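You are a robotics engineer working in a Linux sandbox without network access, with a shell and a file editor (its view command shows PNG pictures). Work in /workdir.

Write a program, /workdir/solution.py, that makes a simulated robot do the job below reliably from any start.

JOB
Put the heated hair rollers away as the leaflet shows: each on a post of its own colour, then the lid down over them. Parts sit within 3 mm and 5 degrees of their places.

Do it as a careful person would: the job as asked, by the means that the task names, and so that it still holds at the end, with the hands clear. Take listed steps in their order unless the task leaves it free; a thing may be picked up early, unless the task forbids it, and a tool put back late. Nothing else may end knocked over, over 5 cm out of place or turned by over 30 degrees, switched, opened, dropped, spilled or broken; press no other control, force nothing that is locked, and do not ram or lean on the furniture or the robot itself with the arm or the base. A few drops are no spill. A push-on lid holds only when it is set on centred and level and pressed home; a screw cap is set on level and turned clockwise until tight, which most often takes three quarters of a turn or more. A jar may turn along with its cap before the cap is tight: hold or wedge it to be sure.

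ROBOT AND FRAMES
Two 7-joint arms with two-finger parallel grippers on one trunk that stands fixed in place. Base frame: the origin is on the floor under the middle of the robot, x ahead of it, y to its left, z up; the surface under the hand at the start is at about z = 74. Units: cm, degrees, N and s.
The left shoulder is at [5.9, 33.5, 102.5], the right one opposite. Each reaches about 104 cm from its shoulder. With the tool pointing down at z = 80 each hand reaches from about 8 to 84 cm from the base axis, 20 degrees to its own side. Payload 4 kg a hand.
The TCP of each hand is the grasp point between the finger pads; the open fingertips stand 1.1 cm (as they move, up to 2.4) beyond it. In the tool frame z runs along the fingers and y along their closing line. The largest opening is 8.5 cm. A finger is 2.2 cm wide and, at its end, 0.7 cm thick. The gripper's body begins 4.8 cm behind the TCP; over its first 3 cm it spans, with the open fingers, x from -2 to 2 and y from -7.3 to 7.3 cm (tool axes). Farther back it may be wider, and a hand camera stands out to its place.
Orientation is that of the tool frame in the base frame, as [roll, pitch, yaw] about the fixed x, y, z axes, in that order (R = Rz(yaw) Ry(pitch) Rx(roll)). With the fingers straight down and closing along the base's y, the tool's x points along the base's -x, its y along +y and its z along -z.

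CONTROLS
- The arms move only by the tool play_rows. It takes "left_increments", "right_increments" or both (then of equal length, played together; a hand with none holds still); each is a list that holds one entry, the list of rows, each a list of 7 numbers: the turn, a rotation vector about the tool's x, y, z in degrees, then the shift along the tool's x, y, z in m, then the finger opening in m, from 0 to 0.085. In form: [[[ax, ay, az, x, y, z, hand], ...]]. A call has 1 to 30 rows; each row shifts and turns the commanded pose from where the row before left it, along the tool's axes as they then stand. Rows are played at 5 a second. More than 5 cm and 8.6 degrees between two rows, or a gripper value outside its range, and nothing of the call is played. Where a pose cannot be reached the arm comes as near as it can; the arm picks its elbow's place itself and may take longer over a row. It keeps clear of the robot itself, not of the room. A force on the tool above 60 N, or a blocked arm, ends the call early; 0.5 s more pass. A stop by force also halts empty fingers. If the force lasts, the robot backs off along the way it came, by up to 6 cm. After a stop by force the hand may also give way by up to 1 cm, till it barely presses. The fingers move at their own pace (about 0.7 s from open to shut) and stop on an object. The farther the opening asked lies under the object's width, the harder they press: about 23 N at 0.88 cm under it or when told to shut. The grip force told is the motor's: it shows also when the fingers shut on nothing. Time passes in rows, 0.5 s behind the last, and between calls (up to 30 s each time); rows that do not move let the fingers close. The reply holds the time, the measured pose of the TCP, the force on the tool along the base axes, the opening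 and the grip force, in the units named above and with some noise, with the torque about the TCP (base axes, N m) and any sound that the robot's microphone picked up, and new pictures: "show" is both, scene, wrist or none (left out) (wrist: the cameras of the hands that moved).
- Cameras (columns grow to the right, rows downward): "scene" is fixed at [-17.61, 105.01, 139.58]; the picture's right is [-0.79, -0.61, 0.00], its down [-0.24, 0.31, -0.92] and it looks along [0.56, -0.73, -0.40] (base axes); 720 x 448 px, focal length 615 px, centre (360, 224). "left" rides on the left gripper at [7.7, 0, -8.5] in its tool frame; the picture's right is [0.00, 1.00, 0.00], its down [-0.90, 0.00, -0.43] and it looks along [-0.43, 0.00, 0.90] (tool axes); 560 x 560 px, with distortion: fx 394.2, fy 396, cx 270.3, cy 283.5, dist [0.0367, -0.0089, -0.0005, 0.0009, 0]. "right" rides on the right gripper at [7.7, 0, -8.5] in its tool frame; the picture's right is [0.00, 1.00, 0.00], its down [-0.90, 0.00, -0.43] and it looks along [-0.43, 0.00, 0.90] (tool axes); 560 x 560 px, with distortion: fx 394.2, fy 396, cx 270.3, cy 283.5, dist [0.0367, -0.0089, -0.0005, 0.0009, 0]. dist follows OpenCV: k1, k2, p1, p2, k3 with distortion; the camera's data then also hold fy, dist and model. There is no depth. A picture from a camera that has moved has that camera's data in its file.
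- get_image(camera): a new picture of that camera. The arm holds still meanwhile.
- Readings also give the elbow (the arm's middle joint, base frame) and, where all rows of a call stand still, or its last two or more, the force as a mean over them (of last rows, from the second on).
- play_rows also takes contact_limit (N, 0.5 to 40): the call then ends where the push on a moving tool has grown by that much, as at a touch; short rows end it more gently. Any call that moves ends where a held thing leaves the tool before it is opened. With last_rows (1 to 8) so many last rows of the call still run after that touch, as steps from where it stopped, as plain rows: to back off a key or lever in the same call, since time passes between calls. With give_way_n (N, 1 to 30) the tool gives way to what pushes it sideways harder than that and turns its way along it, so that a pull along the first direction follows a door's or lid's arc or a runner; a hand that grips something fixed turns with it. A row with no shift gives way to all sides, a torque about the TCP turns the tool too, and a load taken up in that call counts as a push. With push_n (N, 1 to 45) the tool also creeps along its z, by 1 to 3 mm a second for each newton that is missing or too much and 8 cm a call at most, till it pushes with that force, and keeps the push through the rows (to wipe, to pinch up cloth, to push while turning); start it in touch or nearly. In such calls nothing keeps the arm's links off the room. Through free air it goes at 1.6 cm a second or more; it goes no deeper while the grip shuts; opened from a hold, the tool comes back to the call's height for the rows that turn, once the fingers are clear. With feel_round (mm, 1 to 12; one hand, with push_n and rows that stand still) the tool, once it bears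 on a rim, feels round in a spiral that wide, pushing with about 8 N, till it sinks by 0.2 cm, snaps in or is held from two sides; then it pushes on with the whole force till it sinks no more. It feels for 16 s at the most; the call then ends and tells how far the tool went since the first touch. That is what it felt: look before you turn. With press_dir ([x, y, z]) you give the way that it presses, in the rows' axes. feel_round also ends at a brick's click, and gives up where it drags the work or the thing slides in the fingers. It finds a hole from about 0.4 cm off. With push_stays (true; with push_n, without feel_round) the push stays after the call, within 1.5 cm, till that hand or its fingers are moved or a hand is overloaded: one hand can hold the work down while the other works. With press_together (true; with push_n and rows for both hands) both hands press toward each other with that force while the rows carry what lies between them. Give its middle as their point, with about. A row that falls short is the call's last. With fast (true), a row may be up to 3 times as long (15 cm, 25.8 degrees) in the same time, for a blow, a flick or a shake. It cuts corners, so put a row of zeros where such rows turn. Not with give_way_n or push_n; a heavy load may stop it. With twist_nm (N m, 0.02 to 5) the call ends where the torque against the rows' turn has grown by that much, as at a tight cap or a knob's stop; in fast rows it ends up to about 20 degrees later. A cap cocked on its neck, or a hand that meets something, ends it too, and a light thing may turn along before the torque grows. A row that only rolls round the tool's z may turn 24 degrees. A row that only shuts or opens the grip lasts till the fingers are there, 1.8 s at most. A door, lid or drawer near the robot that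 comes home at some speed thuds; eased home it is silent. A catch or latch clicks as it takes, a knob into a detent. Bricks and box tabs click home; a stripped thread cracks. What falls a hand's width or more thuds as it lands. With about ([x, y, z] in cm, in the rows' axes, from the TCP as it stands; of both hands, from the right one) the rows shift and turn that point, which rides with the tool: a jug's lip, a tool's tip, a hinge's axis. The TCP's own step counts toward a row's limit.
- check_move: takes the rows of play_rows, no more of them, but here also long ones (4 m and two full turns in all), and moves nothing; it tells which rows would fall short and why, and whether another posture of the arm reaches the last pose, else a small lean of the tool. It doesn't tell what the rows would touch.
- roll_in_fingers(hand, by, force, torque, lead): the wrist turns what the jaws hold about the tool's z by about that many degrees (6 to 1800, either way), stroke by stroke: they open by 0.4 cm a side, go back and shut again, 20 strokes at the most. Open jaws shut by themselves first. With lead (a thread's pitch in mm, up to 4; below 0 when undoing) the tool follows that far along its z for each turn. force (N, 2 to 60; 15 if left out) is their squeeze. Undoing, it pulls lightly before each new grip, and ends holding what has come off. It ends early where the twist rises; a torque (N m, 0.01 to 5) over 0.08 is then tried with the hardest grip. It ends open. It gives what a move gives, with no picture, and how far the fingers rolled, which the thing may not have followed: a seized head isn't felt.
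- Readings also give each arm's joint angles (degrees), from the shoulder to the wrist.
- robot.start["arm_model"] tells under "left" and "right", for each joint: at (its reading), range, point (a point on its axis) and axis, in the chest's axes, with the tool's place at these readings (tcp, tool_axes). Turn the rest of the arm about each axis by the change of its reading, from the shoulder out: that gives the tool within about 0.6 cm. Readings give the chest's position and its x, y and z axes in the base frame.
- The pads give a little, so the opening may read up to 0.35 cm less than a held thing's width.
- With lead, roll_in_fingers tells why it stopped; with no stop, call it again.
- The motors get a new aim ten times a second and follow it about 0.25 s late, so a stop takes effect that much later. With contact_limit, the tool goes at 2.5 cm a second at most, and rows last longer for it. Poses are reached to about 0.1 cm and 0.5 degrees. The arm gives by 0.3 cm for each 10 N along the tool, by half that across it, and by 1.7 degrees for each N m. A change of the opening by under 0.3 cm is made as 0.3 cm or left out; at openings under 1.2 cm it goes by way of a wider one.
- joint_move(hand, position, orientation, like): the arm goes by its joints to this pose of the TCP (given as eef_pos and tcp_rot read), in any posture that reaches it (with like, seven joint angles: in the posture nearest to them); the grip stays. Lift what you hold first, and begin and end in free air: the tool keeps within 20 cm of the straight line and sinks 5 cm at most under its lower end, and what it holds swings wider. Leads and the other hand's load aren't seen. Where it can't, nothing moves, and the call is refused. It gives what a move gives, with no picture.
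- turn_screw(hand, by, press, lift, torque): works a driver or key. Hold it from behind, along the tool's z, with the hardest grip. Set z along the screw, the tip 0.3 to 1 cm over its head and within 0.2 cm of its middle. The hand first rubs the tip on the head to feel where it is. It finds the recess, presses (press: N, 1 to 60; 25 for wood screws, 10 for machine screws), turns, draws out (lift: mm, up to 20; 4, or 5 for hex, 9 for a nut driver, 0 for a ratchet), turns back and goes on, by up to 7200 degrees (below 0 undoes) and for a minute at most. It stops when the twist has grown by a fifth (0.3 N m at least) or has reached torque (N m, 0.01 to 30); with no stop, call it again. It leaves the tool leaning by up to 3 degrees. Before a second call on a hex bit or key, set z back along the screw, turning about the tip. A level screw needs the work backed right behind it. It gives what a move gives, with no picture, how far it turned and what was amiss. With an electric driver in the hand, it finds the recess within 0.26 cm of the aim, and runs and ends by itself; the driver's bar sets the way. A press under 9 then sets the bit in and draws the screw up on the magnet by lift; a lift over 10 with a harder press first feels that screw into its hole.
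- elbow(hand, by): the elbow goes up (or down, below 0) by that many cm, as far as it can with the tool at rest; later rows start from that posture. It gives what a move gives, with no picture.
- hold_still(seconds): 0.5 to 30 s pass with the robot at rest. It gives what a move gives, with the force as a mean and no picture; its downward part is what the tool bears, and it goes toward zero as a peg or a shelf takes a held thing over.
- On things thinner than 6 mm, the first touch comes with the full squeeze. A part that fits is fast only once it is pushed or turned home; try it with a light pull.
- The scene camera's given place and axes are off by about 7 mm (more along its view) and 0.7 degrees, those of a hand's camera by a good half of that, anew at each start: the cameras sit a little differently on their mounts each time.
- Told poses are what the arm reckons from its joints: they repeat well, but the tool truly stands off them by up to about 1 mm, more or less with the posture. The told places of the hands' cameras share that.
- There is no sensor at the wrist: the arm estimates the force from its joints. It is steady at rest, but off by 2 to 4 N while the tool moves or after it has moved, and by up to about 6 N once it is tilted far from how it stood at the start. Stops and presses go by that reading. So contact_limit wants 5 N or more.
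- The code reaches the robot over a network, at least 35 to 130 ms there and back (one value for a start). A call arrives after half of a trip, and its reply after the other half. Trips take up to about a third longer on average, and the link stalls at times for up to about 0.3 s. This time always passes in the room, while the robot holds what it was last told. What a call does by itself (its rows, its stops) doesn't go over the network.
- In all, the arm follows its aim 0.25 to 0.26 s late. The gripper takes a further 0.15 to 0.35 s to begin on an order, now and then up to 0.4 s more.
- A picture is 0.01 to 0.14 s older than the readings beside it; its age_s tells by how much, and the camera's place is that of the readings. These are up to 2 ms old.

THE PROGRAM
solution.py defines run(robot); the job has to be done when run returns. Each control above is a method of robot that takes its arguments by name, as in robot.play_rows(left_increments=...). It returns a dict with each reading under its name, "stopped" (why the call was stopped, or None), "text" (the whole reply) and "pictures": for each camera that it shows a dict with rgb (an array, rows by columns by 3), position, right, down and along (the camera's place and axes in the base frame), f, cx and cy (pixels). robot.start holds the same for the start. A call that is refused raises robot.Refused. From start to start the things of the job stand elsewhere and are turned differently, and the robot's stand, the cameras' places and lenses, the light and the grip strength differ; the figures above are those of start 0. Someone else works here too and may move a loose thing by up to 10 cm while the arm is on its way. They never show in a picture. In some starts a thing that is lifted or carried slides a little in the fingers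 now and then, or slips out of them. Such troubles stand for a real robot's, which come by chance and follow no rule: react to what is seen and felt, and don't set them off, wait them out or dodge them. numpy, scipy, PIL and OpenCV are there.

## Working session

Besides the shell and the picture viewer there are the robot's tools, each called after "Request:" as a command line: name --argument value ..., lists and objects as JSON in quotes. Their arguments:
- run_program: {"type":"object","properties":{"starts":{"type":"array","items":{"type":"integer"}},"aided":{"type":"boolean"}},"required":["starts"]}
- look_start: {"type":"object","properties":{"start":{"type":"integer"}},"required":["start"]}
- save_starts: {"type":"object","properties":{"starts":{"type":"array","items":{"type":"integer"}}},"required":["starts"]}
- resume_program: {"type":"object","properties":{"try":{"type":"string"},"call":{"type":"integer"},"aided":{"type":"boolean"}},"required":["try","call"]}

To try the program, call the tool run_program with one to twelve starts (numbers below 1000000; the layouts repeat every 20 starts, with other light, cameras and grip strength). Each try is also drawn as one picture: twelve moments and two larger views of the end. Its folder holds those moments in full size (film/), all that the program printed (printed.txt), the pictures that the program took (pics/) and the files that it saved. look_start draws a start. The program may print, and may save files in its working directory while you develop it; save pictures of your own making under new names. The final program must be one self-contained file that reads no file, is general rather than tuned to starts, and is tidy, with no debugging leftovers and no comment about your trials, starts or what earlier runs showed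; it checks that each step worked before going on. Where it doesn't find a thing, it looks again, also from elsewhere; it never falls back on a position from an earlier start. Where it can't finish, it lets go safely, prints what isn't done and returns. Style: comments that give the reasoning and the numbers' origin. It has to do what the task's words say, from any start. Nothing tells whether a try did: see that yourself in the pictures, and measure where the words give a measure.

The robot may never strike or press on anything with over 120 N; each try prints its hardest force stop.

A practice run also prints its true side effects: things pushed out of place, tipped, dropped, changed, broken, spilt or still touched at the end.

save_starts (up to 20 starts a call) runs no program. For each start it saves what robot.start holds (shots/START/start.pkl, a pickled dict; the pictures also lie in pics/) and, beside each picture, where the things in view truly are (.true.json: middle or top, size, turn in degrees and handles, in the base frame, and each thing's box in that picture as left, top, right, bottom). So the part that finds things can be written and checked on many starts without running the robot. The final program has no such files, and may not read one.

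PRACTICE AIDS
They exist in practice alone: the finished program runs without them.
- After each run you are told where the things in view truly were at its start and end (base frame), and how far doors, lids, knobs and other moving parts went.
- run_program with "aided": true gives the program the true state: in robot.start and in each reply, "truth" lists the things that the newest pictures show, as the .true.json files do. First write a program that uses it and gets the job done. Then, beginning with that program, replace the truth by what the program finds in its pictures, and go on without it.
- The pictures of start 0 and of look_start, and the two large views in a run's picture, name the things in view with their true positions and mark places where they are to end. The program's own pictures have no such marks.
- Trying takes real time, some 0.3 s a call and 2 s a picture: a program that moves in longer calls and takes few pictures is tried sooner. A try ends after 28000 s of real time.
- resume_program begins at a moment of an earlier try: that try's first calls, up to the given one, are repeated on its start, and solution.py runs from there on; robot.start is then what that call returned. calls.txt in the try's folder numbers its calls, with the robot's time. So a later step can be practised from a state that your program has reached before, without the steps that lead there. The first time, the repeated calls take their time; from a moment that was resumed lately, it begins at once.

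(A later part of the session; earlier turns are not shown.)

```bash
cd /workdir && cat src/e_finding.py
```

```text
# ---------------------------------------------------------------- finding the board, the heater and the lid

STEP = 0.5
XS, YS = np.arange(20, 105, STEP), np.arange(-60, 85, STEP)     # all that the arms reach of the table
AREA = grid(XS, YS, [0.0]).reshape(len(XS), len(YS), 3)
DECK_POINTS = grid(np.linspace(-7, 7, 5), np.linspace(-10.5, 10.5, 7), [HEATER[2]])
LID_POINTS = grid(np.linspace(-7.5, 7.5, 6), np.linspace(-11, 11, 8), [LID[2]])
HANDLE_POINTS = grid([-0.5, 0, 0.5], np.linspace(-3, 3, 13), [LID[2] + HANDLE[2]])


def disc(centre, radius, count=48):
    return centre + radius * circle(count)


def heater_parts(world):
    """The coloured ring at the foot of each free post and the white dot on each seated roller."""
    return [Part(disc(post.place + LENGTH * Z, DOT), "pale") if post.filled
            else Part(disc(post.place, post.kind.radius), post.kind.name) for post in world.posts]


def rounded(solid, radius):
    ball = radius * unit(grid(*[[-1, -0.4, 0, 0.4, 1]] * 3))
    return (solid.grown(-radius).skin(np.inf)[:, None] + ball).reshape(-1, 3)


def lid_parts():
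    """The handle, and the clear box, which tints the bare table behind it; both have rounded edges."""
    shell, handle = lid_solids(Pose())
    return [Part(rounded(handle, 0.35), "purple"), Part(rounded(shell, 0.5), "bare", -1)]


def see_room(world, views):
    """The board is where a box of its size covers the most green and the least wood. The leaflet is
    the stretch behind it where the lowest 8 cm show no wood. False if the pictures leave that open."""
    def votes(points, image):
        total = sum(view.at(image(view.like), points) * view.sees(points) for view in views)
        return np.clip(total, -1, 1).astype(np.float32)

    green = votes(AREA + (TABLE + BOARD[2]) * Z, lambda like: like["green"] - like["wood"])
    cover = cv2.blur(green, (int(BOARD[1] / STEP) + 1, int(BOARD[0] / STEP) + 1), borderType=cv2.BORDER_CONSTANT)
    best = AREA[cover > cover.max() - 0.003]
    if cover.max() < 0.3 or np.ptp(best, axis=0).max() > 3:
        return False
    world.board = Pose(best.mean(0) + TABLE * Z)
    paper = votes(world.leaflet_foot()(grid([0.0], YS, np.arange(1.0, 9))), lambda like: 1 - 2 * like["wood"])
    cover = np.convolve(paper.reshape(len(YS), -1).mean(1), np.ones(int(LEAFLET_WIDTH / STEP) + 1), "same")
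    best = YS[cover > cover.max() - 0.4]
    world.leaflet = best.min() - LEAFLET_WIDTH / 2, best.max() + LEAFLET_WIDTH / 2
    return True


def best_match(view, patches, known):
    """The level pose on the board at which flat patches (colour, weight, points) agree best with what the
    picture shows outside the known solids, and the score: the weighted sum of the patches' mean colours."""
    height, fresh, bins = TABLE + BOARD[2], view.without(known), STEP * np.arange(-30.5, 31)
    maps = [weight / len(points) * view.at(view.like[colour] * fresh, AREA + (height + points[0, 2]) * Z)
            for colour, weight, points in patches]
    best, pose = -np.inf, None
    for R in turns(Z, np.arange(0, 360, 4)):
        kernels = (np.histogram2d(*(points @ R.T).T[:2], [bins, bins])[0] for _, _, points in patches)
        score = sum(cv2.filter2D(image, -1, kernel, borderType=cv2.BORDER_CONSTANT) for image, kernel in zip(maps, kernels))
        if score.max() > best:
            best, pose = score.max(), Pose(AREA.reshape(-1, 3)[score.argmax()] + height * Z, R)
    return pose, best


def search_heater(world, view):
    """Each row of posts shows its colour, on the deck or on top of the seated rollers; the deck is not bare."""
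    patches = [("bare", -1.0, DECK_POINTS)]
    for kind in KINDS:
        for filled in (False, True):
            rings = [disc(post.place + filled * LENGTH * Z, 0.7 * kind.radius, 8)
                     for post in world.posts if post.kind is kind and post.filled == filled]
            if rings:
                patches.append((kind.name, len(rings) / len(world.posts), np.vstack(rings)))
    pose, score = best_match(view, patches, view.load + [world.leaflet_solid(0.1)])
    return pose if score > 0.25 else None


def search_lid(world, view):
    """A narrow purple bar with no bare table for a lid's size round it."""
    beside = np.vstack([HANDLE_POINTS[::3] + shift * X for shift in (-1.6, 2.6)])
    patches = [("purple", 1.0, HANDLE_POINTS), ("purple", -0.6, beside), ("bare", -2.0, LID_POINTS)]
    pose, score = best_match(view, patches, view.load + world.things("lid") + [world.leaflet_solid(0.1)])
    return pose if score > 0.55 else None


def levelled(world, pose):
    return Pose(np.append(pose.p[:2], world.surface(pose.p, 2.0)), turns(Z, heading(pose.x)))


def fit_resting(view, parts, resting, sigma, pose, blockers):
    """One picture tells distance poorly, so a thing is taken to rest flat on what is under it. It is left
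    free to be higher, lower or tilted only from within 30 cm, and where that fits clearly better."""
    flat = fit([view], parts, resting, sigma, blockers)
    if flat.quality < 0.75 and norm(pose.p - view.camera().p) < 30:
        free = fit([view], parts, pose, [0.7, 0.7, 0.7, 8, 8, sigma[5]], blockers)
        if free.quality > flat.quality + 0.18:
            return free
    return flat


def measure_heater(world, view, pose, sigma=(0.7, 0.7, 0.15, 0.3, 0.3, 3)):
    """The little play in height and tilt takes up the arm's own error, so that a roller
    in the fingers and a post stand right toward each other when both come from one picture."""
    if pose:
        sunk = pose + -0.5 * Z      # or the seated rollers would hide their own dots when the fit comes out low
        blockers = view.load + [post.solid(sunk) for post in world.posts] + [roller.solid() for roller in world.loose]
        found = fit([view], heater_parts(world), levelled(world, pose), sigma, blockers)
        if found.quality > 0.6 and found.matched > 35:
            return found.pose
    return None


def measure_lid(world, view, pose):
    if pose:
        blockers = view.load + world.things("lid")
        closed = bool(world.heater) and norm((pose.p - world.heater.p)[:2]) < 3
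        resting = levelled(world, pose) + closed * LEDGE * Z
        found = fit_resting(view, lid_parts(), resting, [0.7, 0.7, 0.1, 0.2, 0.2, 4], pose, blockers)
        handle = fit([view], lid_parts()[:1], found.pose, [0.1, 0.1, 0.1, 0, 0, 0.5], blockers)
        if min(found.quality, handle.quality) > 0.55 and handle.matched > 14:
            return found.pose
    return None


def follow_large(world, view, pose, points, measure, search):
    """Where the heater or the lid is now, or None if it is not where it was; also whether this picture showed it."""
    in_sight, bare = view.share("bare", pose(points), view.load) if pose else (0, 0)
    gone = in_sight > 0.15 and bare > 0.25
    found = None if gone else measure(world, view, pose)
    if not found and (gone or not pose or in_sight > 0.5):
        found = measure(world, view, search(world, view))
    if gone:
        world.trail = pose.p
    return found or (None if gone else pose), bool(found)


def calibrate(world, views):
    """Each camera sits a little off its told place. Finds the two mounts with which all these pictures put the
    heater in one place, level on the board. Returns the largest disagreement that is left."""
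    corners, sightings = DECK_POINTS[[0, 6, -7, -1]], []
    for view in views:
        sigma = (1, 1, 1, 1, 1, 3)
        pose = measure_heater(world, view, world.heater, sigma) or measure_heater(world, view, search_heater(world, view), sigma)
        if pose:
            sightings.append((view, view.camera().inverse()(pose(corners))))
    hands = list(dict.fromkeys(view.hand for view, _ in sightings))
    first = levelled(world, world.heater)

    def mounts(x):
        return {hand: nudge(six) for hand, six in zip(hands, x[6:].reshape(-1, 6))}

    def residuals(x):
        true, mount = (first @ nudge(x[:6]))(corners), mounts(x)
        return np.concatenate([((view.told @ mount[view.hand])(seen) - true).ravel() for view, seen in sightings])

    # The task gives about 0.4 cm, more along the view, and 0.4 degrees; the arm itself is good to 0.1 cm.
    sigma = [2, 2, 0, 0, 0, 3] + [0.3, 0.3, 0.7, 0.3, 0.3, 0.4] * len(hands)
    x = np.zeros(len(sigma))
    for _ in range(2):
        x = solve(residuals, x, sigma, 1 / 0.1 ** 2, 0.15)
    world.heater = first @ nudge(x[:6])
    for hand, mount in mounts(x).items():
        hand.mount = mount
    return np.abs(residuals(x)).max(), [view for view, _ in sightings]


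# ---------------------------------------------------------------- finding the rollers

def roller_outline(kind):
    """The edges are bevelled by 0.06 cm."""
    rims = [disc(end * (LENGTH / 2 - 0.06 + bevel) * Z, kind.radius - bevel) for end in (-1, 1) for bevel in (0, 0.06)]
    return Part(np.vstack(rims), kind.name, 1, 1 - WAIST / kind.radius)


def roller_parts(view, roller):
    """The dot counts only where it is known to face the camera."""
    parts = [roller_outline(roller.kind), Part(disc(LENGTH / 2 * Z, DOT), "pale")]
    facing = unit(view.camera().p - roller.pose(LENGTH / 2 * Z)) @ roller.pose.z
    return parts if facing > 0.35 and (roller.upright() or roller.end_proof > SURE) else parts[:1]


def end_evidence(view, roller, blockers):
    """Above 0 where z points to the closed end: that has a white dot, the other a dark bore. An end
    counts in full where the dot's radius, foreshortened, spans 3 pixels."""
    evidence = 0.0
    for end in (1, -1):
        centre = roller.pose(end * LENGTH / 2 * Z)
        facing = end * unit(view.camera().p - centre) @ roller.pose.z
        points = roller.pose(np.vstack([disc(end * LENGTH / 2 * Z, r, 8) for r in (0.15, 0.8 * roller.kind.radius)]))
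        if facing > 0.15 and view.sees(points[:8], blockers).all():
            middle, round_it = np.median(view.at(view.like["pale"], points).reshape(2, 8), 1)
            evidence += end * np.clip((middle - round_it) / 1.5, -1, 1) * min(1, facing * DOT * view.scale(centre) / 3)
    return evidence


def support(world, kind, points):
    """The height that a roller would rest at: on the table, the board or the heater's deck.
    Nearer to the board than its radius it cannot be down on the table."""
    surface = world.surface(points, 0.8 * kind.radius)
    return np.where(world.over_heater(points), TABLE + BOARD[2] + HEATER[2], surface)


def at_rest(world, roller):
    """The roller's pose set flat on what is under it, and how far it may be off that."""
    pose, foot = roller.pose, np.append(roller.pose.p[:2], support(world, roller.kind, roller.pose.p))
    if roller.on_end():
        return Pose(foot + LENGTH / 2 * Z, np.eye(3) if roller.upright() else DOWN), [0.7, 0.7, 0.05, 0.1, 0.1, 0]
    return Pose(foot + roller.kind.radius * Z, lying(heading(pose.z))), [0.05, 0.7, 0.7, 12, 0.1, 0]


def blockers_of(world, view, roller):
    return view.load + world.things(roller) + [block(BOARD, world.board), world.leaflet_solid(0.1)]


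def measure_roller(world, view, roller):
    """The roller as this picture shows it near its given pose, or None; and the merit of the fit."""
    blockers = blockers_of(world, view, roller)
    found = fit_resting(view, roller_parts(view, roller), *at_rest(world, roller), roller.pose, blockers)
    seen = Roller(roller.kind, found.pose, roller.end_proof)
    evidence = end_evidence(view, seen, blockers)
    # A good part of its girth must lie on edges, and a standing one must show the right end if its top is in sight.
    enough = found.matched > 0.4 * (LENGTH + 2 * roller.kind.radius) * 2 * view.scale(roller.pose.p) / 5
    if found.quality < 0.6 or not enough or seen.on_end() and evidence and evidence < 0.3:
        return None, 0.0
    seen.weigh(evidence)
    # One that lies along the sight line looks like a standing one: a dot speaks for standing, a bore rather for lying.
    return seen, found.quality + (0.3 * evidence if seen.upright() else -0.1 * seen.on_end())


def coverage(view, image, body, poses):
    """How well a body at each pose fills a patch of the image: it should be inside, and a larger one should not."""
    inner, outer = (view.at(image, poses(body.grown(by).skin(1.5))) for by in (-0.3, 0.7))
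    return inner.mean(1) - 0.5 * np.maximum(outer, 0).mean(1)


def search_rollers(world, view, kind):
    """Adds the rollers that account for patches of this colour which nothing known accounts for."""
    known = view.load + [roller.solid() for roller in world.loose] + (lid_solids(world.lid) if world.lid else [])
    if world.heater:
        known += [post.solid(world.heater) for post in world.posts] + [post.ring(world.heater) for post in world.free_posts(kind)]
    fresh = view.like[kind.name] * view.without(known)
    patches = cv2.dilate(cv2.erode(fresh, np.ones((4, 4))), np.ones((9, 9)))     # drops thin fringes, closes dots
    feet = AREA.reshape(-1, 3) + support(world, kind, AREA).reshape(-1, 1) * Z
    middles = [feet + height * Z for height in (LENGTH / 2, kind.radius)]
    middles = [points[(view.at(patches, points) > 0.5) & view.commands(points)] for points in middles]
    obstacles = world.things() + world.furniture()[2:]
    middles = [points[np.min([solid.distance(points) for solid in obstacles], 0) > 0.7 * kind.radius] for points in middles]
    guesses = [Pose(middles[0]), Pose(middles[0], DOWN), join(Pose(middles[1][:, None], lying(np.arange(0, 180, 15))))]
    for _ in range(kind.count + 5):
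        scores = [coverage(view, fresh - 1.5 * view.like["bare"], body_of(kind), poses) if poses else np.zeros(0) for poses in guesses]
        top = max(score.max(initial=0) for score in scores)
        if top < 0.25:
            break
        # The best guess, upright, upside down or lying, and the best of the other sorts for the same patch.
        leader = join(*guesses)[np.concatenate(scores).argmax()]
        same = [norm(view.pixels(poses.p) - view.pixels(leader.p)) < 1.5 * view.scale(leader.p) for poses in guesses]
        tried = [measure_roller(world, view, Roller(kind, poses[near][score[near].argmax()]))
                 for poses, score, near in zip(guesses, scores, same) if near.any()]
        roller = max(tried, key=lambda pair: pair[1])[0]
        guesses = [poses[~near] for poses, near in zip(guesses, same)]
        if (roller and view.sees(roller.solid().grown(1.0).skin(1.5)).mean() > 0.8
                and min(solid.distance(roller.pose.p) for solid in world.things() + obstacles) > 0.6 * kind.radius):
            world.loose.append(roller)
            fresh *= view.without([roller.solid()])


def see_rollers(world, view):
    """Measures the known rollers that are in sight, drops those that are gone and adds new ones. Returns those seen."""
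    seen, doubted = [], []
    for roller in sorted((r for r in world.loose if view.commands(r.pose.p)), key=lambda r: -view.scale(r.pose.p)):
        in_sight, coloured = view.share(roller.kind.name, roller.solid().grown(-0.4).skin(1.5), blockers_of(world, view, roller))
        measured = in_sight > 0.75 and not roller.askew     # half an outline fits in many places
        now = measure_roller(world, view, roller)[0] if measured else None
        if now or roller.askew and in_sight > 0.2 and coloured > 0.5:
            roller.pose, roller.end_proof = (now or roller).pose, (now or roller).end_proof
            seen.append(roller)
        elif measured or in_sight > 0.4 and coloured < 0.5:
            world.loose.remove(roller)
            if coloured > 0.5:
                doubted.append(roller)
            else:
                world.trail = roller.pose.p
    count = len(world.loose)
    for kind in KINDS:
        search_rollers(world, view, kind)
    seen += world.loose[count:]
    # One that has its colour but no clear outline here is kept, unless a new one takes its place.
    world.loose += [old for old in doubted if all(new.solid().distance(old.pose.p) > 0.5 for new in seen)]
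    return seen


def sits(world, view, post):
    """Whether the picture shows a roller right down on this post, dot up. A bare post seen from above, with its
    ring and shiny tip, fits a roller's outline to 0.6 at most; glare may take the colour off a roller's top."""
    roller = Roller(post.kind, post.seat(world.heater))
    blockers = view.load + [solid.moved(Pose(-0.3 * Z)) for solid in world.things(post) if solid.distance(roller.pose.p) > 0]
    in_sight, coloured = view.share(post.kind.name, roller.pose(disc(LENGTH / 2 * Z, 0.7 * post.kind.radius, 12)), blockers)
    if in_sight < 1 or not post.filled and coloured < 0.6:
        return False
    found = fit([view], roller_parts(view, roller), roller.pose, [0.1, 0.1, 0.1, 1, 1, 0], blockers)
    return (found.quality > 0.66 and norm(found.pose.p - roller.pose.p) < 0.3
            and end_evidence(view, Roller(post.kind, found.pose), blockers) > 0.4)


def observe(world, view):
    """Brings the world up to date with a picture. Returns what it showed: "heater", "lid", loose rollers and filled posts."""
    world.heater, heater = follow_large(world, view, world.heater, DECK_POINTS, measure_heater, search_heater)
    seen = ["heater"] * heater
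    if not world.lid_in_hand:       # seen through the lid, colours are too dull for more
        for post in world.posts:
            there = [roller for roller in world.loose if heater and norm(roller.pose.p - post.seat(world.heater).p) < 1]
            if heater and not any(roller.askew for roller in there) and sits(world, view, post):
                post.filled, world.loose = True, [roller for roller in world.loose if roller not in there]
                seen.append(post)
        world.lid, lid = follow_large(world, view, world.lid, LID_POINTS, measure_lid, search_lid)
        seen += ["lid"] * lid + see_rollers(world, view)
    return seen


# ---------------------------------------------------------------- what has fallen and lies askew

def search_askew(world, views, point, kind, body, parts, axes):
    """A thing that leans on another or lies on top of it takes several pictures to find: first the places near the
    point where most of them show its colour, then there the pose, with one of these axes, at which its body covers that."""
    rollers = [roller.solid() for roller in world.loose]
    tall = rollers + [post.solid(world.heater) for post in world.posts]
    alike = [solid for solid, roller in zip(rollers, world.loose) if roller.kind is kind] + [world.leaflet_solid(0.1)]
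    alike += [post.solid(world.heater) if post.filled else post.ring(world.heater) for post in world.posts if post.kind is kind]
    alike += lid_solids(world.lid) if world.lid else []
    # What known things account for, or may hide, speaks neither for a place nor against it.
    images = [view.like[kind.name] * view.without(alike) - (1 - view.like[kind.name]) * view.without(tall) for view in views]
    span = np.arange(-20, 20.1, 0.6)
    places = grid(point[0] + span, point[1] + span, TABLE + np.arange(0.9, 24, 0.6))
    votes = sum(view.at(cv2.blur(image, (9, 9)), places) for view, image in zip(views, images))
    blockers = tall + [block(HEATER, world.heater)]
    for _ in range(3):
        if votes.max() < 1.2:
            break
        around = norm(places - places[votes.argmax()]) < 3.5
        near = places[around & (votes > votes.max() / 2)]
        votes[around] = 0
        guesses = join(Pose(near[::len(near) // 150 + 1, None], axes) @ body.pose.inverse())
        score, fits = sum(coverage(view, image, body, guesses) for view, image in zip(views, images)), []
        for _ in range(6):
            guess = pose = guesses[score.argmax()]
            score[(norm(guesses.p - guess.p) < 1.0) & (np.abs(guesses.R - guess.R).max((1, 2)) < 0.4)] = -np.inf
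            for _ in range(2):
                pose, matched, quality = fit(views, parts, pose, [0.7, 0.7, 0.7, 15, 15, 15], blockers)
            fits.append(Fit(pose, matched, quality))
        best = max(fits, key=lambda found: found.matched * found.quality)
        if best.quality > 0.6 and best.matched > 40 and min(solid.distance(best.pose(body.pose.p)) for solid in alike) > 0.5:
            return best
    return None


def see_askew(world, views, point):
    """Finds anew the strays and the rollers close to the point, and adds what is lacking there."""
    old = [roller for roller in world.loose if roller in world.strays() or norm(roller.pose.p - point) < 5]
    world.loose = [roller for roller in world.loose if roller not in old]
    tilts = np.vstack([turns(Z, np.arange(count) * 360 / count) @ turns(Y, 18 * i)      # about 18 degrees apart
                       for i, count in enumerate((1, 6, 12, 16, 20, 20))])
    for kind in KINDS:
        while world.lacking(kind):
            found = search_askew(world, views, point, kind, body_of(kind), [roller_outline(kind)], tilts)
            if not found:
                break
            roller = Roller(kind, found.pose, askew=True)
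            blockers = blockers_of(world, views[0], roller)
            flat = fit(views, [roller_outline(kind)], *at_rest(world, roller), blockers)
            if flat.matched * flat.quality > 0.8 * found.matched * found.quality:
                roller.pose, roller.askew = flat.pose, bool(world.over_heater(flat.pose.p))
            roller.weigh(sum(end_evidence(view, roller, blockers) for view in views))
            world.loose.append(roller)
    for roller in old:
        if world.lacking(roller.kind) and all(norm(roller.pose.p - other.pose.p) > 2 for other in world.loose):
            world.loose.append(roller)
    if not world.lid:       # on the rollers' tops, with one edge on the board, it leans by 38 degrees at most
        axes = tilts[:19, None] @ turns(Z, np.arange(0, 180, 12))
        found = search_askew(world, views, point, KINDS[0], lid_solids(Pose())[1], lid_parts(), axes.reshape(-1, 3, 3))
        world.lid = found and found.pose


# ---------------------------------------------------------------- what is in the fingers

def measure_held(view, expected, parts, guesses):
    """Takes and returns a thing's pose in the tool frame. The flat pads fix it along the closing line; between
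    them it may have slid and swung, most likely the way its weight pulls. Only where that does not fit
    are the other guesses tried."""
    def best_of(starts, slide, swung):
        fixed = np.abs(expected.R[1]) > 0.7
        sigma = np.append(np.where(fixed, 0.06, slide), np.where(fixed, swung, 0.4))
        return max((fit([view], parts, pose, sigma) for pose in starts), key=lambda found: found.matched * found.quality)

    held = view.tool @ expected
    best = best_of([held + -sunk * Z for sunk in (0, 0.5, 1.0)], np.where(np.abs(held.R[2]) > 0.7, 0.4, 0.1), 1.0)
    if best.quality < 0.8:
        other = best_of(guesses, 0.5, 5.0)
        best = other if other.quality > best.quality + 0.15 and other.matched > best.matched else best
    if best.quality < 0.45 or best.matched < 30:
        return None
    # The picture gives the distance to 2 % only (0.17 cm), the grip the sideways place to 0.1 cm: weigh the two.
    sight = unit(best.pose.p - view.camera().p)
    farther = (held.p - best.pose.p)[:2] @ sight[:2] / (sight[:2] @ sight[:2] + (0.1 / 0.17) ** 2)
    return view.tool.inverse() @ (best.pose + np.clip(farther, -0.3, 0.3) * sight)


def measure_held_roller(view, kind, expected):
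    """The other guesses are those slides and swings, the small ones preferred, that best cover its colour."""
    roller = Roller(kind, view.tool @ expected, end_proof=1.0)
    x, z, swung = grid(np.arange(-2, 2.1, 0.25), np.arange(-2, 2.6, 0.25), np.arange(-28, 29, 4)).T
    guesses = view.tool @ Pose(x[:, None] * X + z[:, None] * Z, turns(Y, swung)) @ expected
    score = coverage(view, view.like[kind.name] * view.without([]) - view.like["bare"], body_of(kind), guesses)
    ranked = np.argsort(np.hypot(x, z) / 50 + np.abs(swung) / 500 - score)
    return measure_held(view, expected, roller_parts(view, roller), guesses[ranked[[0, 3, 10, 30]]])


def measure_held_lid(view, expected):
    """It hangs level under its handle, so it can only have slid."""
    slides = Pose(grid(np.arange(-2, 2.1, 0.5), [0], [0, 0.6, 1.2]))
    return measure_held(view, expected, lid_parts(), view.tool @ slides @ expected)
```

```bash
cd /workdir && cat src/f_hand.py src/g_plan.py
```

```text
# ---------------------------------------------------------------- moving a hand

def backed_off(tool):
    """10 cm away from a grip, up and back in the plane of the fingers; from there the camera sees the thing."""
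    return tool + 5 * (unit(Z - tool.y[2] * tool.y) - tool.z)


class Hand:
    """One arm. Rows are steps from the commanded pose, so that pose is kept here as aim."""

    def __init__(self, robot, name, world):
        self.robot, self.name, self.world = robot, name, world
        self.arm = Arm(robot.start, name)
        self.side = np.sign(self.arm.shoulder[1])
        self.trunk = [box((-40, -18, 0), (12, 18, 200)), rod(self.arm.shoulder * [1, 1, 0], self.arm.shoulder, 6.0)]
        self.read(robot.start)
        self.aim, self.opening = self.pose, 8.5
        self.load = []              # solids in the tool frame
        self.mount = Pose()         # the camera's true pose in its told one
        self.cast, self.green_seen = np.array([0.08, -0.04]), 3000     # a usual colour cast, till more of the board is seen
        self.other = None
        self.dice = np.random.default_rng(0)

    # ---- the robot's controls

    def read(self, reply):
        rot = Rotation.from_euler("xyz", reply[self.name + "_tcp_rot"], degrees=True)
        self.pose = Pose(reply[self.name + "_eef_pos"], rot.as_matrix())
        self.q = np.array([reply[self.name + "_joint angles"]], float)
        self.width = reply[self.name + "_opening"]

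    def play(self, path, **stops):
        """Runs through the poses; False if the robot ended the move early."""
        steps = join(self.aim, path)[:-1].inverse() @ join(path)
        rows = np.column_stack([Rotation.from_matrix(np.array(steps.R)).as_rotvec(degrees=True), steps.p / 100,
                                np.full(len(steps), self.opening / 100)])
        for first in range(0, len(rows), 30):
            reply = self.robot.play_rows(**{self.name + "_increments": [rows[first:first + 30].tolist()]}, **stops)
            self.read(reply)
            if reply["stopped"] or "out of reach" in reply["text"]:
                self.aim = self.pose
                return False
        self.aim = join(path)[-1]
        return True

    def set_jaws(self, opening):
        if opening != self.opening:
            self.opening = opening
            self.play(self.aim)

    def holds(self, width):
        """The pads give by up to 0.35 cm."""
        return self.opening == 0 and abs(self.width - width) < 0.5

    def feel_down(self):
        """Feels round in a spiral of 5 mm until the load sinks, and presses it on lightly."""
        self.play(join(self.aim, self.aim), push_n=10, feel_round=5, press_dir=(-self.aim.R[2]).tolist())
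        self.aim = self.pose

    def opaque_load(self):
        """What the load hides from the camera: a roller, or of the clear lid its handle."""
        return [solid.moved(self.pose) for solid in self.load[-1:]]

    def joint_move(self, q):
        tool = self.arm.forward(q[None])[2][0]
        angles = Rotation.from_matrix(np.array(tool.R)).as_euler("xyz", degrees=True)
        reply = self.robot.joint_move(hand=self.name, position=tool.p.tolist(), orientation=angles.tolist(), like=q.tolist())
        self.read(reply)
        self.aim = self.pose if reply["stopped"] else tool
        return not reply["stopped"]

    # ---- keeping clear

    def body(self, q, grow=0.0):
        """This arm as obstacles for the other one."""
        shoulder, elbow, wrist, back = (point[0] for point in self.arm.links(q))
        return [rod(shoulder, elbow + 6 * unit(elbow - shoulder), 6.0 + grow), rod(elbow, wrist, 6.0 + grow),
                rod(wrist, back, 5.5 + grow), box(np.array([-6, -7.5, -18]) - grow, np.array([10, 7.5, 2.5]) + grow,
                                                  self.arm.forward(q)[2][0])]

    def outline(self):
        """Points on the hand and its load, in the tool frame."""
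        return np.vstack([hand_points(round(self.width, 1))[0]] + [solid.skin(1.5) for solid in self.load])

    def lifted(self, tools, extra=0.0):
        """The tool poses, raised until hand and load pass over everything on the table."""
        lowest = tools(self.outline())[..., 2].min(-1)
        return tools + np.maximum(0, self.world.clear() + extra - lowest)[..., None] * Z

    def arm_gaps(self, q, solids):
        """For each posture, the gaps round balls along the links: 6.5 cm in radius at the elbow, 4.7 at the wrist."""
        shoulder, elbow, wrist, back = self.arm.links(q)
        balls = np.stack([a + share * (b - a) for a, b in ((shoulder, elbow), (elbow, wrist), (wrist, back))
                          for share in (0.4, 0.7, 1.0)], 1)
        radii = np.array([5.5, 5.5, 6.5, 5.5, 5.0, 4.7, 4.7, 4.7, 4.7])
        return np.min([solid.distance(balls) for solid in solids + self.trunk], 0) - radii

    def stands(self, tool):
        """The postures for a tool pose that are 15 degrees from the joints' ends, 3 cm from the room
        and 6 cm from the other arm where it parks."""
        q, parked = self.arm.postures(tool), self.other.body(self.other.rest_posture(), 3.0)
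        if not len(q) or min(solid.distance(tool(hand_points(8.5)[0])).min() for solid in parked) < 3:
            return q[:0]
        solids = self.world.furniture() + self.world.things() + parked
        return q[(self.arm.freedom(q) > 15) & (self.arm_gaps(q, solids).min(1) > 3)]

    def safe(self, q, hand_too=True):
        """Whether along these postures the arm keeps 2 cm from everything and the hand 1 cm from the room.
        A part that starts nearer than that must only not get nearer."""
        solids = self.world.furniture() + self.other.body(self.other.q)
        gaps = self.arm_gaps(q, solids + self.world.things())
        if (gaps < np.minimum(2.0, gaps[0] - 0.2)).any():
            return False
        if hand_too:
            points = self.arm.forward(q)[2](self.outline())
            gaps = np.min([solid.distance(points) for solid in solids + self.trunk], 0)
        return not hand_too or not (gaps < np.minimum(1.0, gaps[0] - 0.2)).any()

    def trace(self, q, *paths):
        """The postures that rows along the paths will lead to, or None if the arm cannot follow."""
        postures = [q]
        if paths:
            path = join(*paths)
            # 10 degrees from the joints' ends, since the forecast is good to a few.
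            least = min(10, self.arm.freedom(q)[0] - 1)
            for i in range(len(path)):
                postures.append(self.arm.follow(postures[-1], path[i]))
                if (self.arm.stretch(path[i]) > 0.99 or self.arm.freedom(postures[-1])[0] < least
                        or np.abs(postures[-1] - postures[-2]).max() > 20):
                    return None
        return np.vstack(postures)

    def can_go_on(self, q, paths):
        postures = self.trace(q, *paths)
        return postures is not None and self.safe(postures, hand_too=False)

    # ---- ways through free air: up, over the things, down

    def by_rows(self, goal, then):
        """Along a straight line, the wrist rolling either way round."""
        for extra in (0, 9):
            up, over = self.lifted(self.aim, extra), self.lifted(goal, extra)
            for long_way in (False, True):
                path = join(line(self.aim, up), self.lifted(line(up, over, long_way), extra), line(over, goal))
                postures = self.trace(self.q, path)
                if postures is not None and self.safe(postures) and self.can_go_on(postures[-1:], then):
                    return [(self.play, path)]
        return None

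    def sweep(self, *corners):
        """Stops for joint moves along straight lines between the postures, or None if that is not safe."""
        q = np.vstack([np.linspace(a, b, 24, endpoint=False) for a, b in zip(corners, corners[1:])] + [corners[-1]])
        tools = self.arm.forward(q)[2]
        lowest = tools(self.outline())[..., 2].min(1)
        if lowest.min() < min(self.world.clear(), lowest[0]) - 0.7 or self.arm.freedom(q[1:]).min() < 2 or not self.safe(q):
            return None
        # joint_move allows 20 cm off the straight line and 5 cm under its lower end; shorter pieces keep to that.
        for span in (24, 12, 8, 4):
            pieces = [tools.p[i:i + span + 1] for i in range(0, len(q) - 1, span)]
            if all(norm(p - np.linspace(p[0], p[-1], len(p))).max() < 15 and p[:, 2].min() > p[[0, -1], 2].min() - 3
                   for p in pieces):
                break
        return q[span::span]

    def by_joints(self, goal, then, detour=False):
        """Slower, but it chooses the posture: near the present one, far from the joints' ends, the elbow high.
        Where the straight sweep is not safe, sweeps by way of postures scattered round its middle are tried."""
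        rises = [line(self.aim, self.lifted(self.aim, extra)) for extra in (4, 0)] + [join(self.aim)]
        rise = next((path for path in rises if self.can_go_on(self.q, [path])), rises[-1])
        first = self.trace(self.q, rise)
        first = self.q[0] if first is None else first[-1]
        ends = []
        for over in (self.lifted(goal, 4), self.lifted(goal)):
            q = self.stands(over)
            if len(q):
                merit = 3 * self.arm.freedom(q) + 25 * self.arm.links(q)[1][:, 2] - np.abs(q - first).sum(1)
                good = (end for end in q[np.argsort(-merit)] if self.can_go_on(end[None], [line(over, goal), *then]))
                ends += islice(good, 3)
        for attempt in range(int(detour), 25):
            for end in ends:
                middle = (first + end) / 2 + self.dice.normal(0, 1, 7) * [15, 15, 20, 15, 15, 20, 0]
                stops = self.sweep(first, middle, end) if attempt else self.sweep(first, end)
                if stops is not None:
                    return [(self.play, rise)] + [(self.joint_move, q) for q in stops] + [(self.slide, goal)]
        return None

    def slide(self, goal, step=3.5, **stops):
        return self.play(line(self.aim, goal, step=step), **stops)

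    def steer(self, goal, **how):
        """Slides there, making up for the bit by which the tool stands off its aim."""
        return self.slide(goal @ self.pose.inverse() @ self.aim, **how)

    def travel(self, goal, *then, rows=True):
        """Goes to the goal in a posture from which the paths then can follow; False if there is no safe way."""
        for attempt in range(4):
            steps = rows and self.by_rows(goal, then) or self.by_joints(goal, then, detour=attempt > 0)
            if not steps:
                break
            try:
                if all(move(argument) for move, argument in steps):
                    return True
                raise Mishap(f"the {self.name} arm was stopped on its way")
            except self.robot.Refused:
                pass                # the robot's own check found fault with a joint move: another way is sought
        return False

    def rest_pose(self):
        """High and as far to its own side as the wall allows, out of the other arm's way and view."""
        y = max(self.arm.shoulder[1] + 22 * self.side, self.world.board.p[1] - SIDE_WALL + 14)
        return Pose((44, y, TABLE + 31), turns(Z, 100 * self.side) @ DOWN)

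    def rest_posture(self):
        return self.arm.rough_postures(join(self.rest_pose()), 0, 1)

    def park(self):
        if norm(self.aim.p - self.rest_pose().p) > 1 and not self.travel(self.rest_pose(), rows=False):
            raise Mishap(f"the {self.name} arm finds no way to the side")

    def choices(self, tools, costs):
        """The tool poses that this arm can take, also backed off and raised, as (cost, index), the cheapest first.
        A nearly straight arm follows badly; long turns of the joints and nearness to their ends cost too."""
        clear = self.world.clear()
        high = tools.raised_to(clear + 7)
        stretch = np.maximum(self.arm.stretch(tools), self.arm.stretch(high))
        q = self.arm.rough_postures(tools, 0, self.q[0, 5])
        costs = (costs + np.where(stretch > 0.985, np.inf, 60 * np.maximum(0, stretch - 0.93))
                 + np.abs(q - self.q).max(1) / 150 + np.maximum(0, 40 - self.arm.freedom(q)) / 20)
        for i in np.argsort(costs)[:np.isfinite(costs).sum()]:
            if all(len(self.stands(tool)) for tool in (tools[i], high[i], backed_off(tools[i]).raised_to(clear + 3))):
                yield costs[i], i


# ---------------------------------------------------------------- choosing how to move a roller

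Grip = namedtuple("Grip", "name tool width cost")        # tool: its pose in the frame of the thing
Plan = namedtuple("Plan", "cost roller hand grip aims")  # aims: the kinds of places to try, in order
SPINS = Pose(R=turns(Z, np.arange(0, 360, 15)))
WIDER_TO_TAKE, WIDER_TO_LEAVE = 1.2, 0.6                 # opening over the roller's width


def side_grip(kind, lean, flat, depth=None, past=1.0):
    """Across the roller, the tool leaning by so much from its axis. The fingertips reach past the axis at a depth
    below the closed end; as a rule they cover the top 2 cm, which leaves most of it free to sink between its
    neighbours. flat tells that the roller lies on its side before or after the move."""
    R = turns(Y, lean) @ DOWN
    if depth is None:
        depth, cost = np.interp(abs(lean), [30, 75, 90], [1.0, 2.1, 3.1]), (min(abs(lean), abs(abs(lean) - 90)) / 22) ** 2
    else:
        cost = abs(depth - LENGTH / 2) + 5 * (1 - past)
    name = f"side {lean} {depth} {past}"
    if flat:    # the corner of a fingertip (1.1 cm from its middle) is to stay 0.3 cm over the table
        past = min(past, (kind.radius - 0.3 - 1.1 * abs(R[2, 2])) / abs(R[0, 2]))
    p = (LENGTH / 2 - depth) * Z + (past - finger_tip(2 * kind.radius)) * R[:, 2]
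    return Grip(name, Pose(p, R), 2 * kind.radius, cost)


def end_grip(past):
    """By its two ends, for a lying roller that has no room beside it."""
    return Grip(f"ends {past}", Pose((finger_tip(LENGTH) - past) * X, np.array([-Y, Z, -X]).T), LENGTH, 6 - past)


def stances(world, spots, grip, opening, but=None, surcharge=0.0):
    """All tool poses that hold a roller at the spots with this grip, turned about its axis, and their costs."""
    tools = spots[:, None] @ SPINS @ grip.tool
    # Only level jaws come down on both sides of a roller at once.
    costs = (np.reshape(surcharge, (-1, 1)) + 12 * np.abs(tools.y[..., 2])).ravel()
    tools = join(tools)
    from_above = (tools.z[:, 2] < -0.1) & (np.abs(tools.y[:, 2]) < 0.6)
    costs[~from_above] = np.inf
    if from_above.any():
        costs[from_above] += world.crowding(tools[from_above], opening, but)
    return tools, costs


def pick_stances(world, roller, grip):
    return stances(world, join(roller.pose), grip, grip.width + WIDER_TO_TAKE, roller)


def drop_stances(world, spots, surcharge, grip):
    return stances(world, spots, grip, grip.width + WIDER_TO_LEAVE, None, surcharge)


def places(world, hands, kind, aim):
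    """Poses for a roller, with a surcharge for each: on the free posts of its colour, or standing or lying on a bare
    place near the arm that is nearest to those posts. Lying, it should point so that a hand can stand it up."""
    seats = join(*(post.seat(world.heater) for post in world.free_posts(kind) or world.posts))
    if aim == "post":
        return seats, 0.0
    shoulder = min((hand.arm.shoulder for hand in hands), key=lambda s: norm(seats.p - s).min())
    spots = world.free_spots(shoulder)
    if aim == "stand":
        return Pose(spots[:14] + LENGTH / 2 * Z), 0.0
    spots = spots[:7, None]
    poses = join(Pose(spots + kind.radius * Z, lying(heading(shoulder - spots) + [0, 40, -40, 90, -90])))
    surcharge = np.full(len(poses), 40.0)
    for sequel, extra in (("post", 0), ("stand", 8)):
        targets = places(world, hands, kind, sequel)
        for grip in grips(Roller(kind, poses[0]), sequel)[:2]:
            drops = drop_stances(world, *targets, grip)
            able = [(hand, cost) for hand in hands for cost, _ in islice(hand.choices(*drops), 1)]
            for i in range(len(poses) * bool(able)):
                picks = pick_stances(world, Roller(kind, poses[i]), grip)
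                surcharge[i] = min([surcharge[i]] + [extra + drop + pick for hand, drop in able
                                                     for pick, _ in islice(hand.choices(*picks), 1)])
    return poses, surcharge


def grips(roller, aim):
    kind, flat = roller.kind, aim == "lay" or not roller.on_end()
    if roller.upright() and aim != "lay":
        return [side_grip(kind, lean, flat) for lean in (0, 15, -15, 30, -30, 42)]
    if aim != "lay":
        return [side_grip(kind, lean, flat) for lean in ((45, -45) if aim == "post" else (55, 65, 72))]
    leans = [sign * lean for lean in (90, 70, 110, 125, 140, 50) for sign in (1, -1)]
    # Among posts the fingers go wherever there is a gap.
    depths = product((3.1, 2.0, 4.2, 0.9, 5.3), (1.0, 0.2)) if roller.askew else [(None, 1.0)]
    return [side_grip(kind, lean, flat, *how) for how in depths for lean in leans] + [end_grip(past) for past in (0.6, 0.0)]


def best_plan(world, hands, rollers, aims):
    """The cheapest way to get one of the rollers to a place of the first kind in aims, or None."""
    best, (spots, surcharge), drops = None, places(world, hands, rollers[0].kind, aims[0]), {}
    for roller in rollers:
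        for grip in grips(roller, aims[0]):
            if not len(spots) or best and best.cost <= grip.cost:
                continue
            picks = pick_stances(world, roller, grip)
            for hand in hands:
                if max(world.setbacks[what, hand, grip.name] for what in (roller, roller.kind)) >= 2:
                    continue
                pick = next(hand.choices(*picks), None)
                if pick is None or best and best.cost <= grip.cost + pick[0]:
                    continue
                if grip.name not in drops:
                    drops[grip.name] = drop_stances(world, spots, surcharge, grip)
                drop = next(hand.choices(*drops[grip.name]), None)
                if drop and (best is None or grip.cost + pick[0] + drop[0] < best.cost):
                    best = Plan(grip.cost + pick[0] + drop[0], roller, hand, grip, aims)
    return best


def plan_move(world, hands, kind):
    """Straight onto a post where one grip reaches both ends. Else the roller is first stood up, or brought
    within the other arm's reach, or laid down pointing at the robot; at worst a neighbour makes way."""
    own = [roller for roller in world.loose if roller.kind is kind]
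    if not own:
        return None
    standing, lain = [r for r in own if r.upright()], [r for r in own if not r.upright()]
    tries = [(standing, ("post", "stand")), (lain, ("post", "stand", "lay")), (standing, ("stand",)),
             (lain, ("stand", "lay")), (lain, ("lay",))]
    for roller in sorted(world.loose, key=lambda r: min(norm(r.pose.p - o.pose.p) for o in own)):
        if roller not in own and min(norm(roller.pose.p - o.pose.p) for o in own) < 10:
            tries.append(([roller], ("stand",) if roller.upright() else ("lay",)))
    return next(filter(None, (best_plan(world, hands, rollers, aims) for rollers, aims in tries if rollers)), None)


def plan_clearing(world, hands):
    """Strays go to the table before anything else, the topmost first. Where the fingers
    cannot get at one, the nearest seated roller is taken off its post to make way."""
    strays = sorted(world.strays(), key=lambda roller: -roller.pose.p[2])
    for roller in strays:
        for aims in [("stand",)] * int(roller.upright()) + [("lay",)]:
            plan = best_plan(world, hands, [roller], aims)
            if plan:
                return plan
    gaps = {post: strays[0].solid().distance(post.seat(world.heater).p) - post.kind.radius for post in world.posts if post.filled}
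    for post in sorted((post for post in gaps if gaps[post] < 5), key=gaps.get):
        post.filled = False
        world.loose.append(Roller(post.kind, post.seat(world.heater), end_proof=1.0, askew=True))
        plan = best_plan(world, hands, world.loose[-1:], ("stand",))
        if plan:
            return plan
        post.filled = bool(world.loose.pop())
    return None
```

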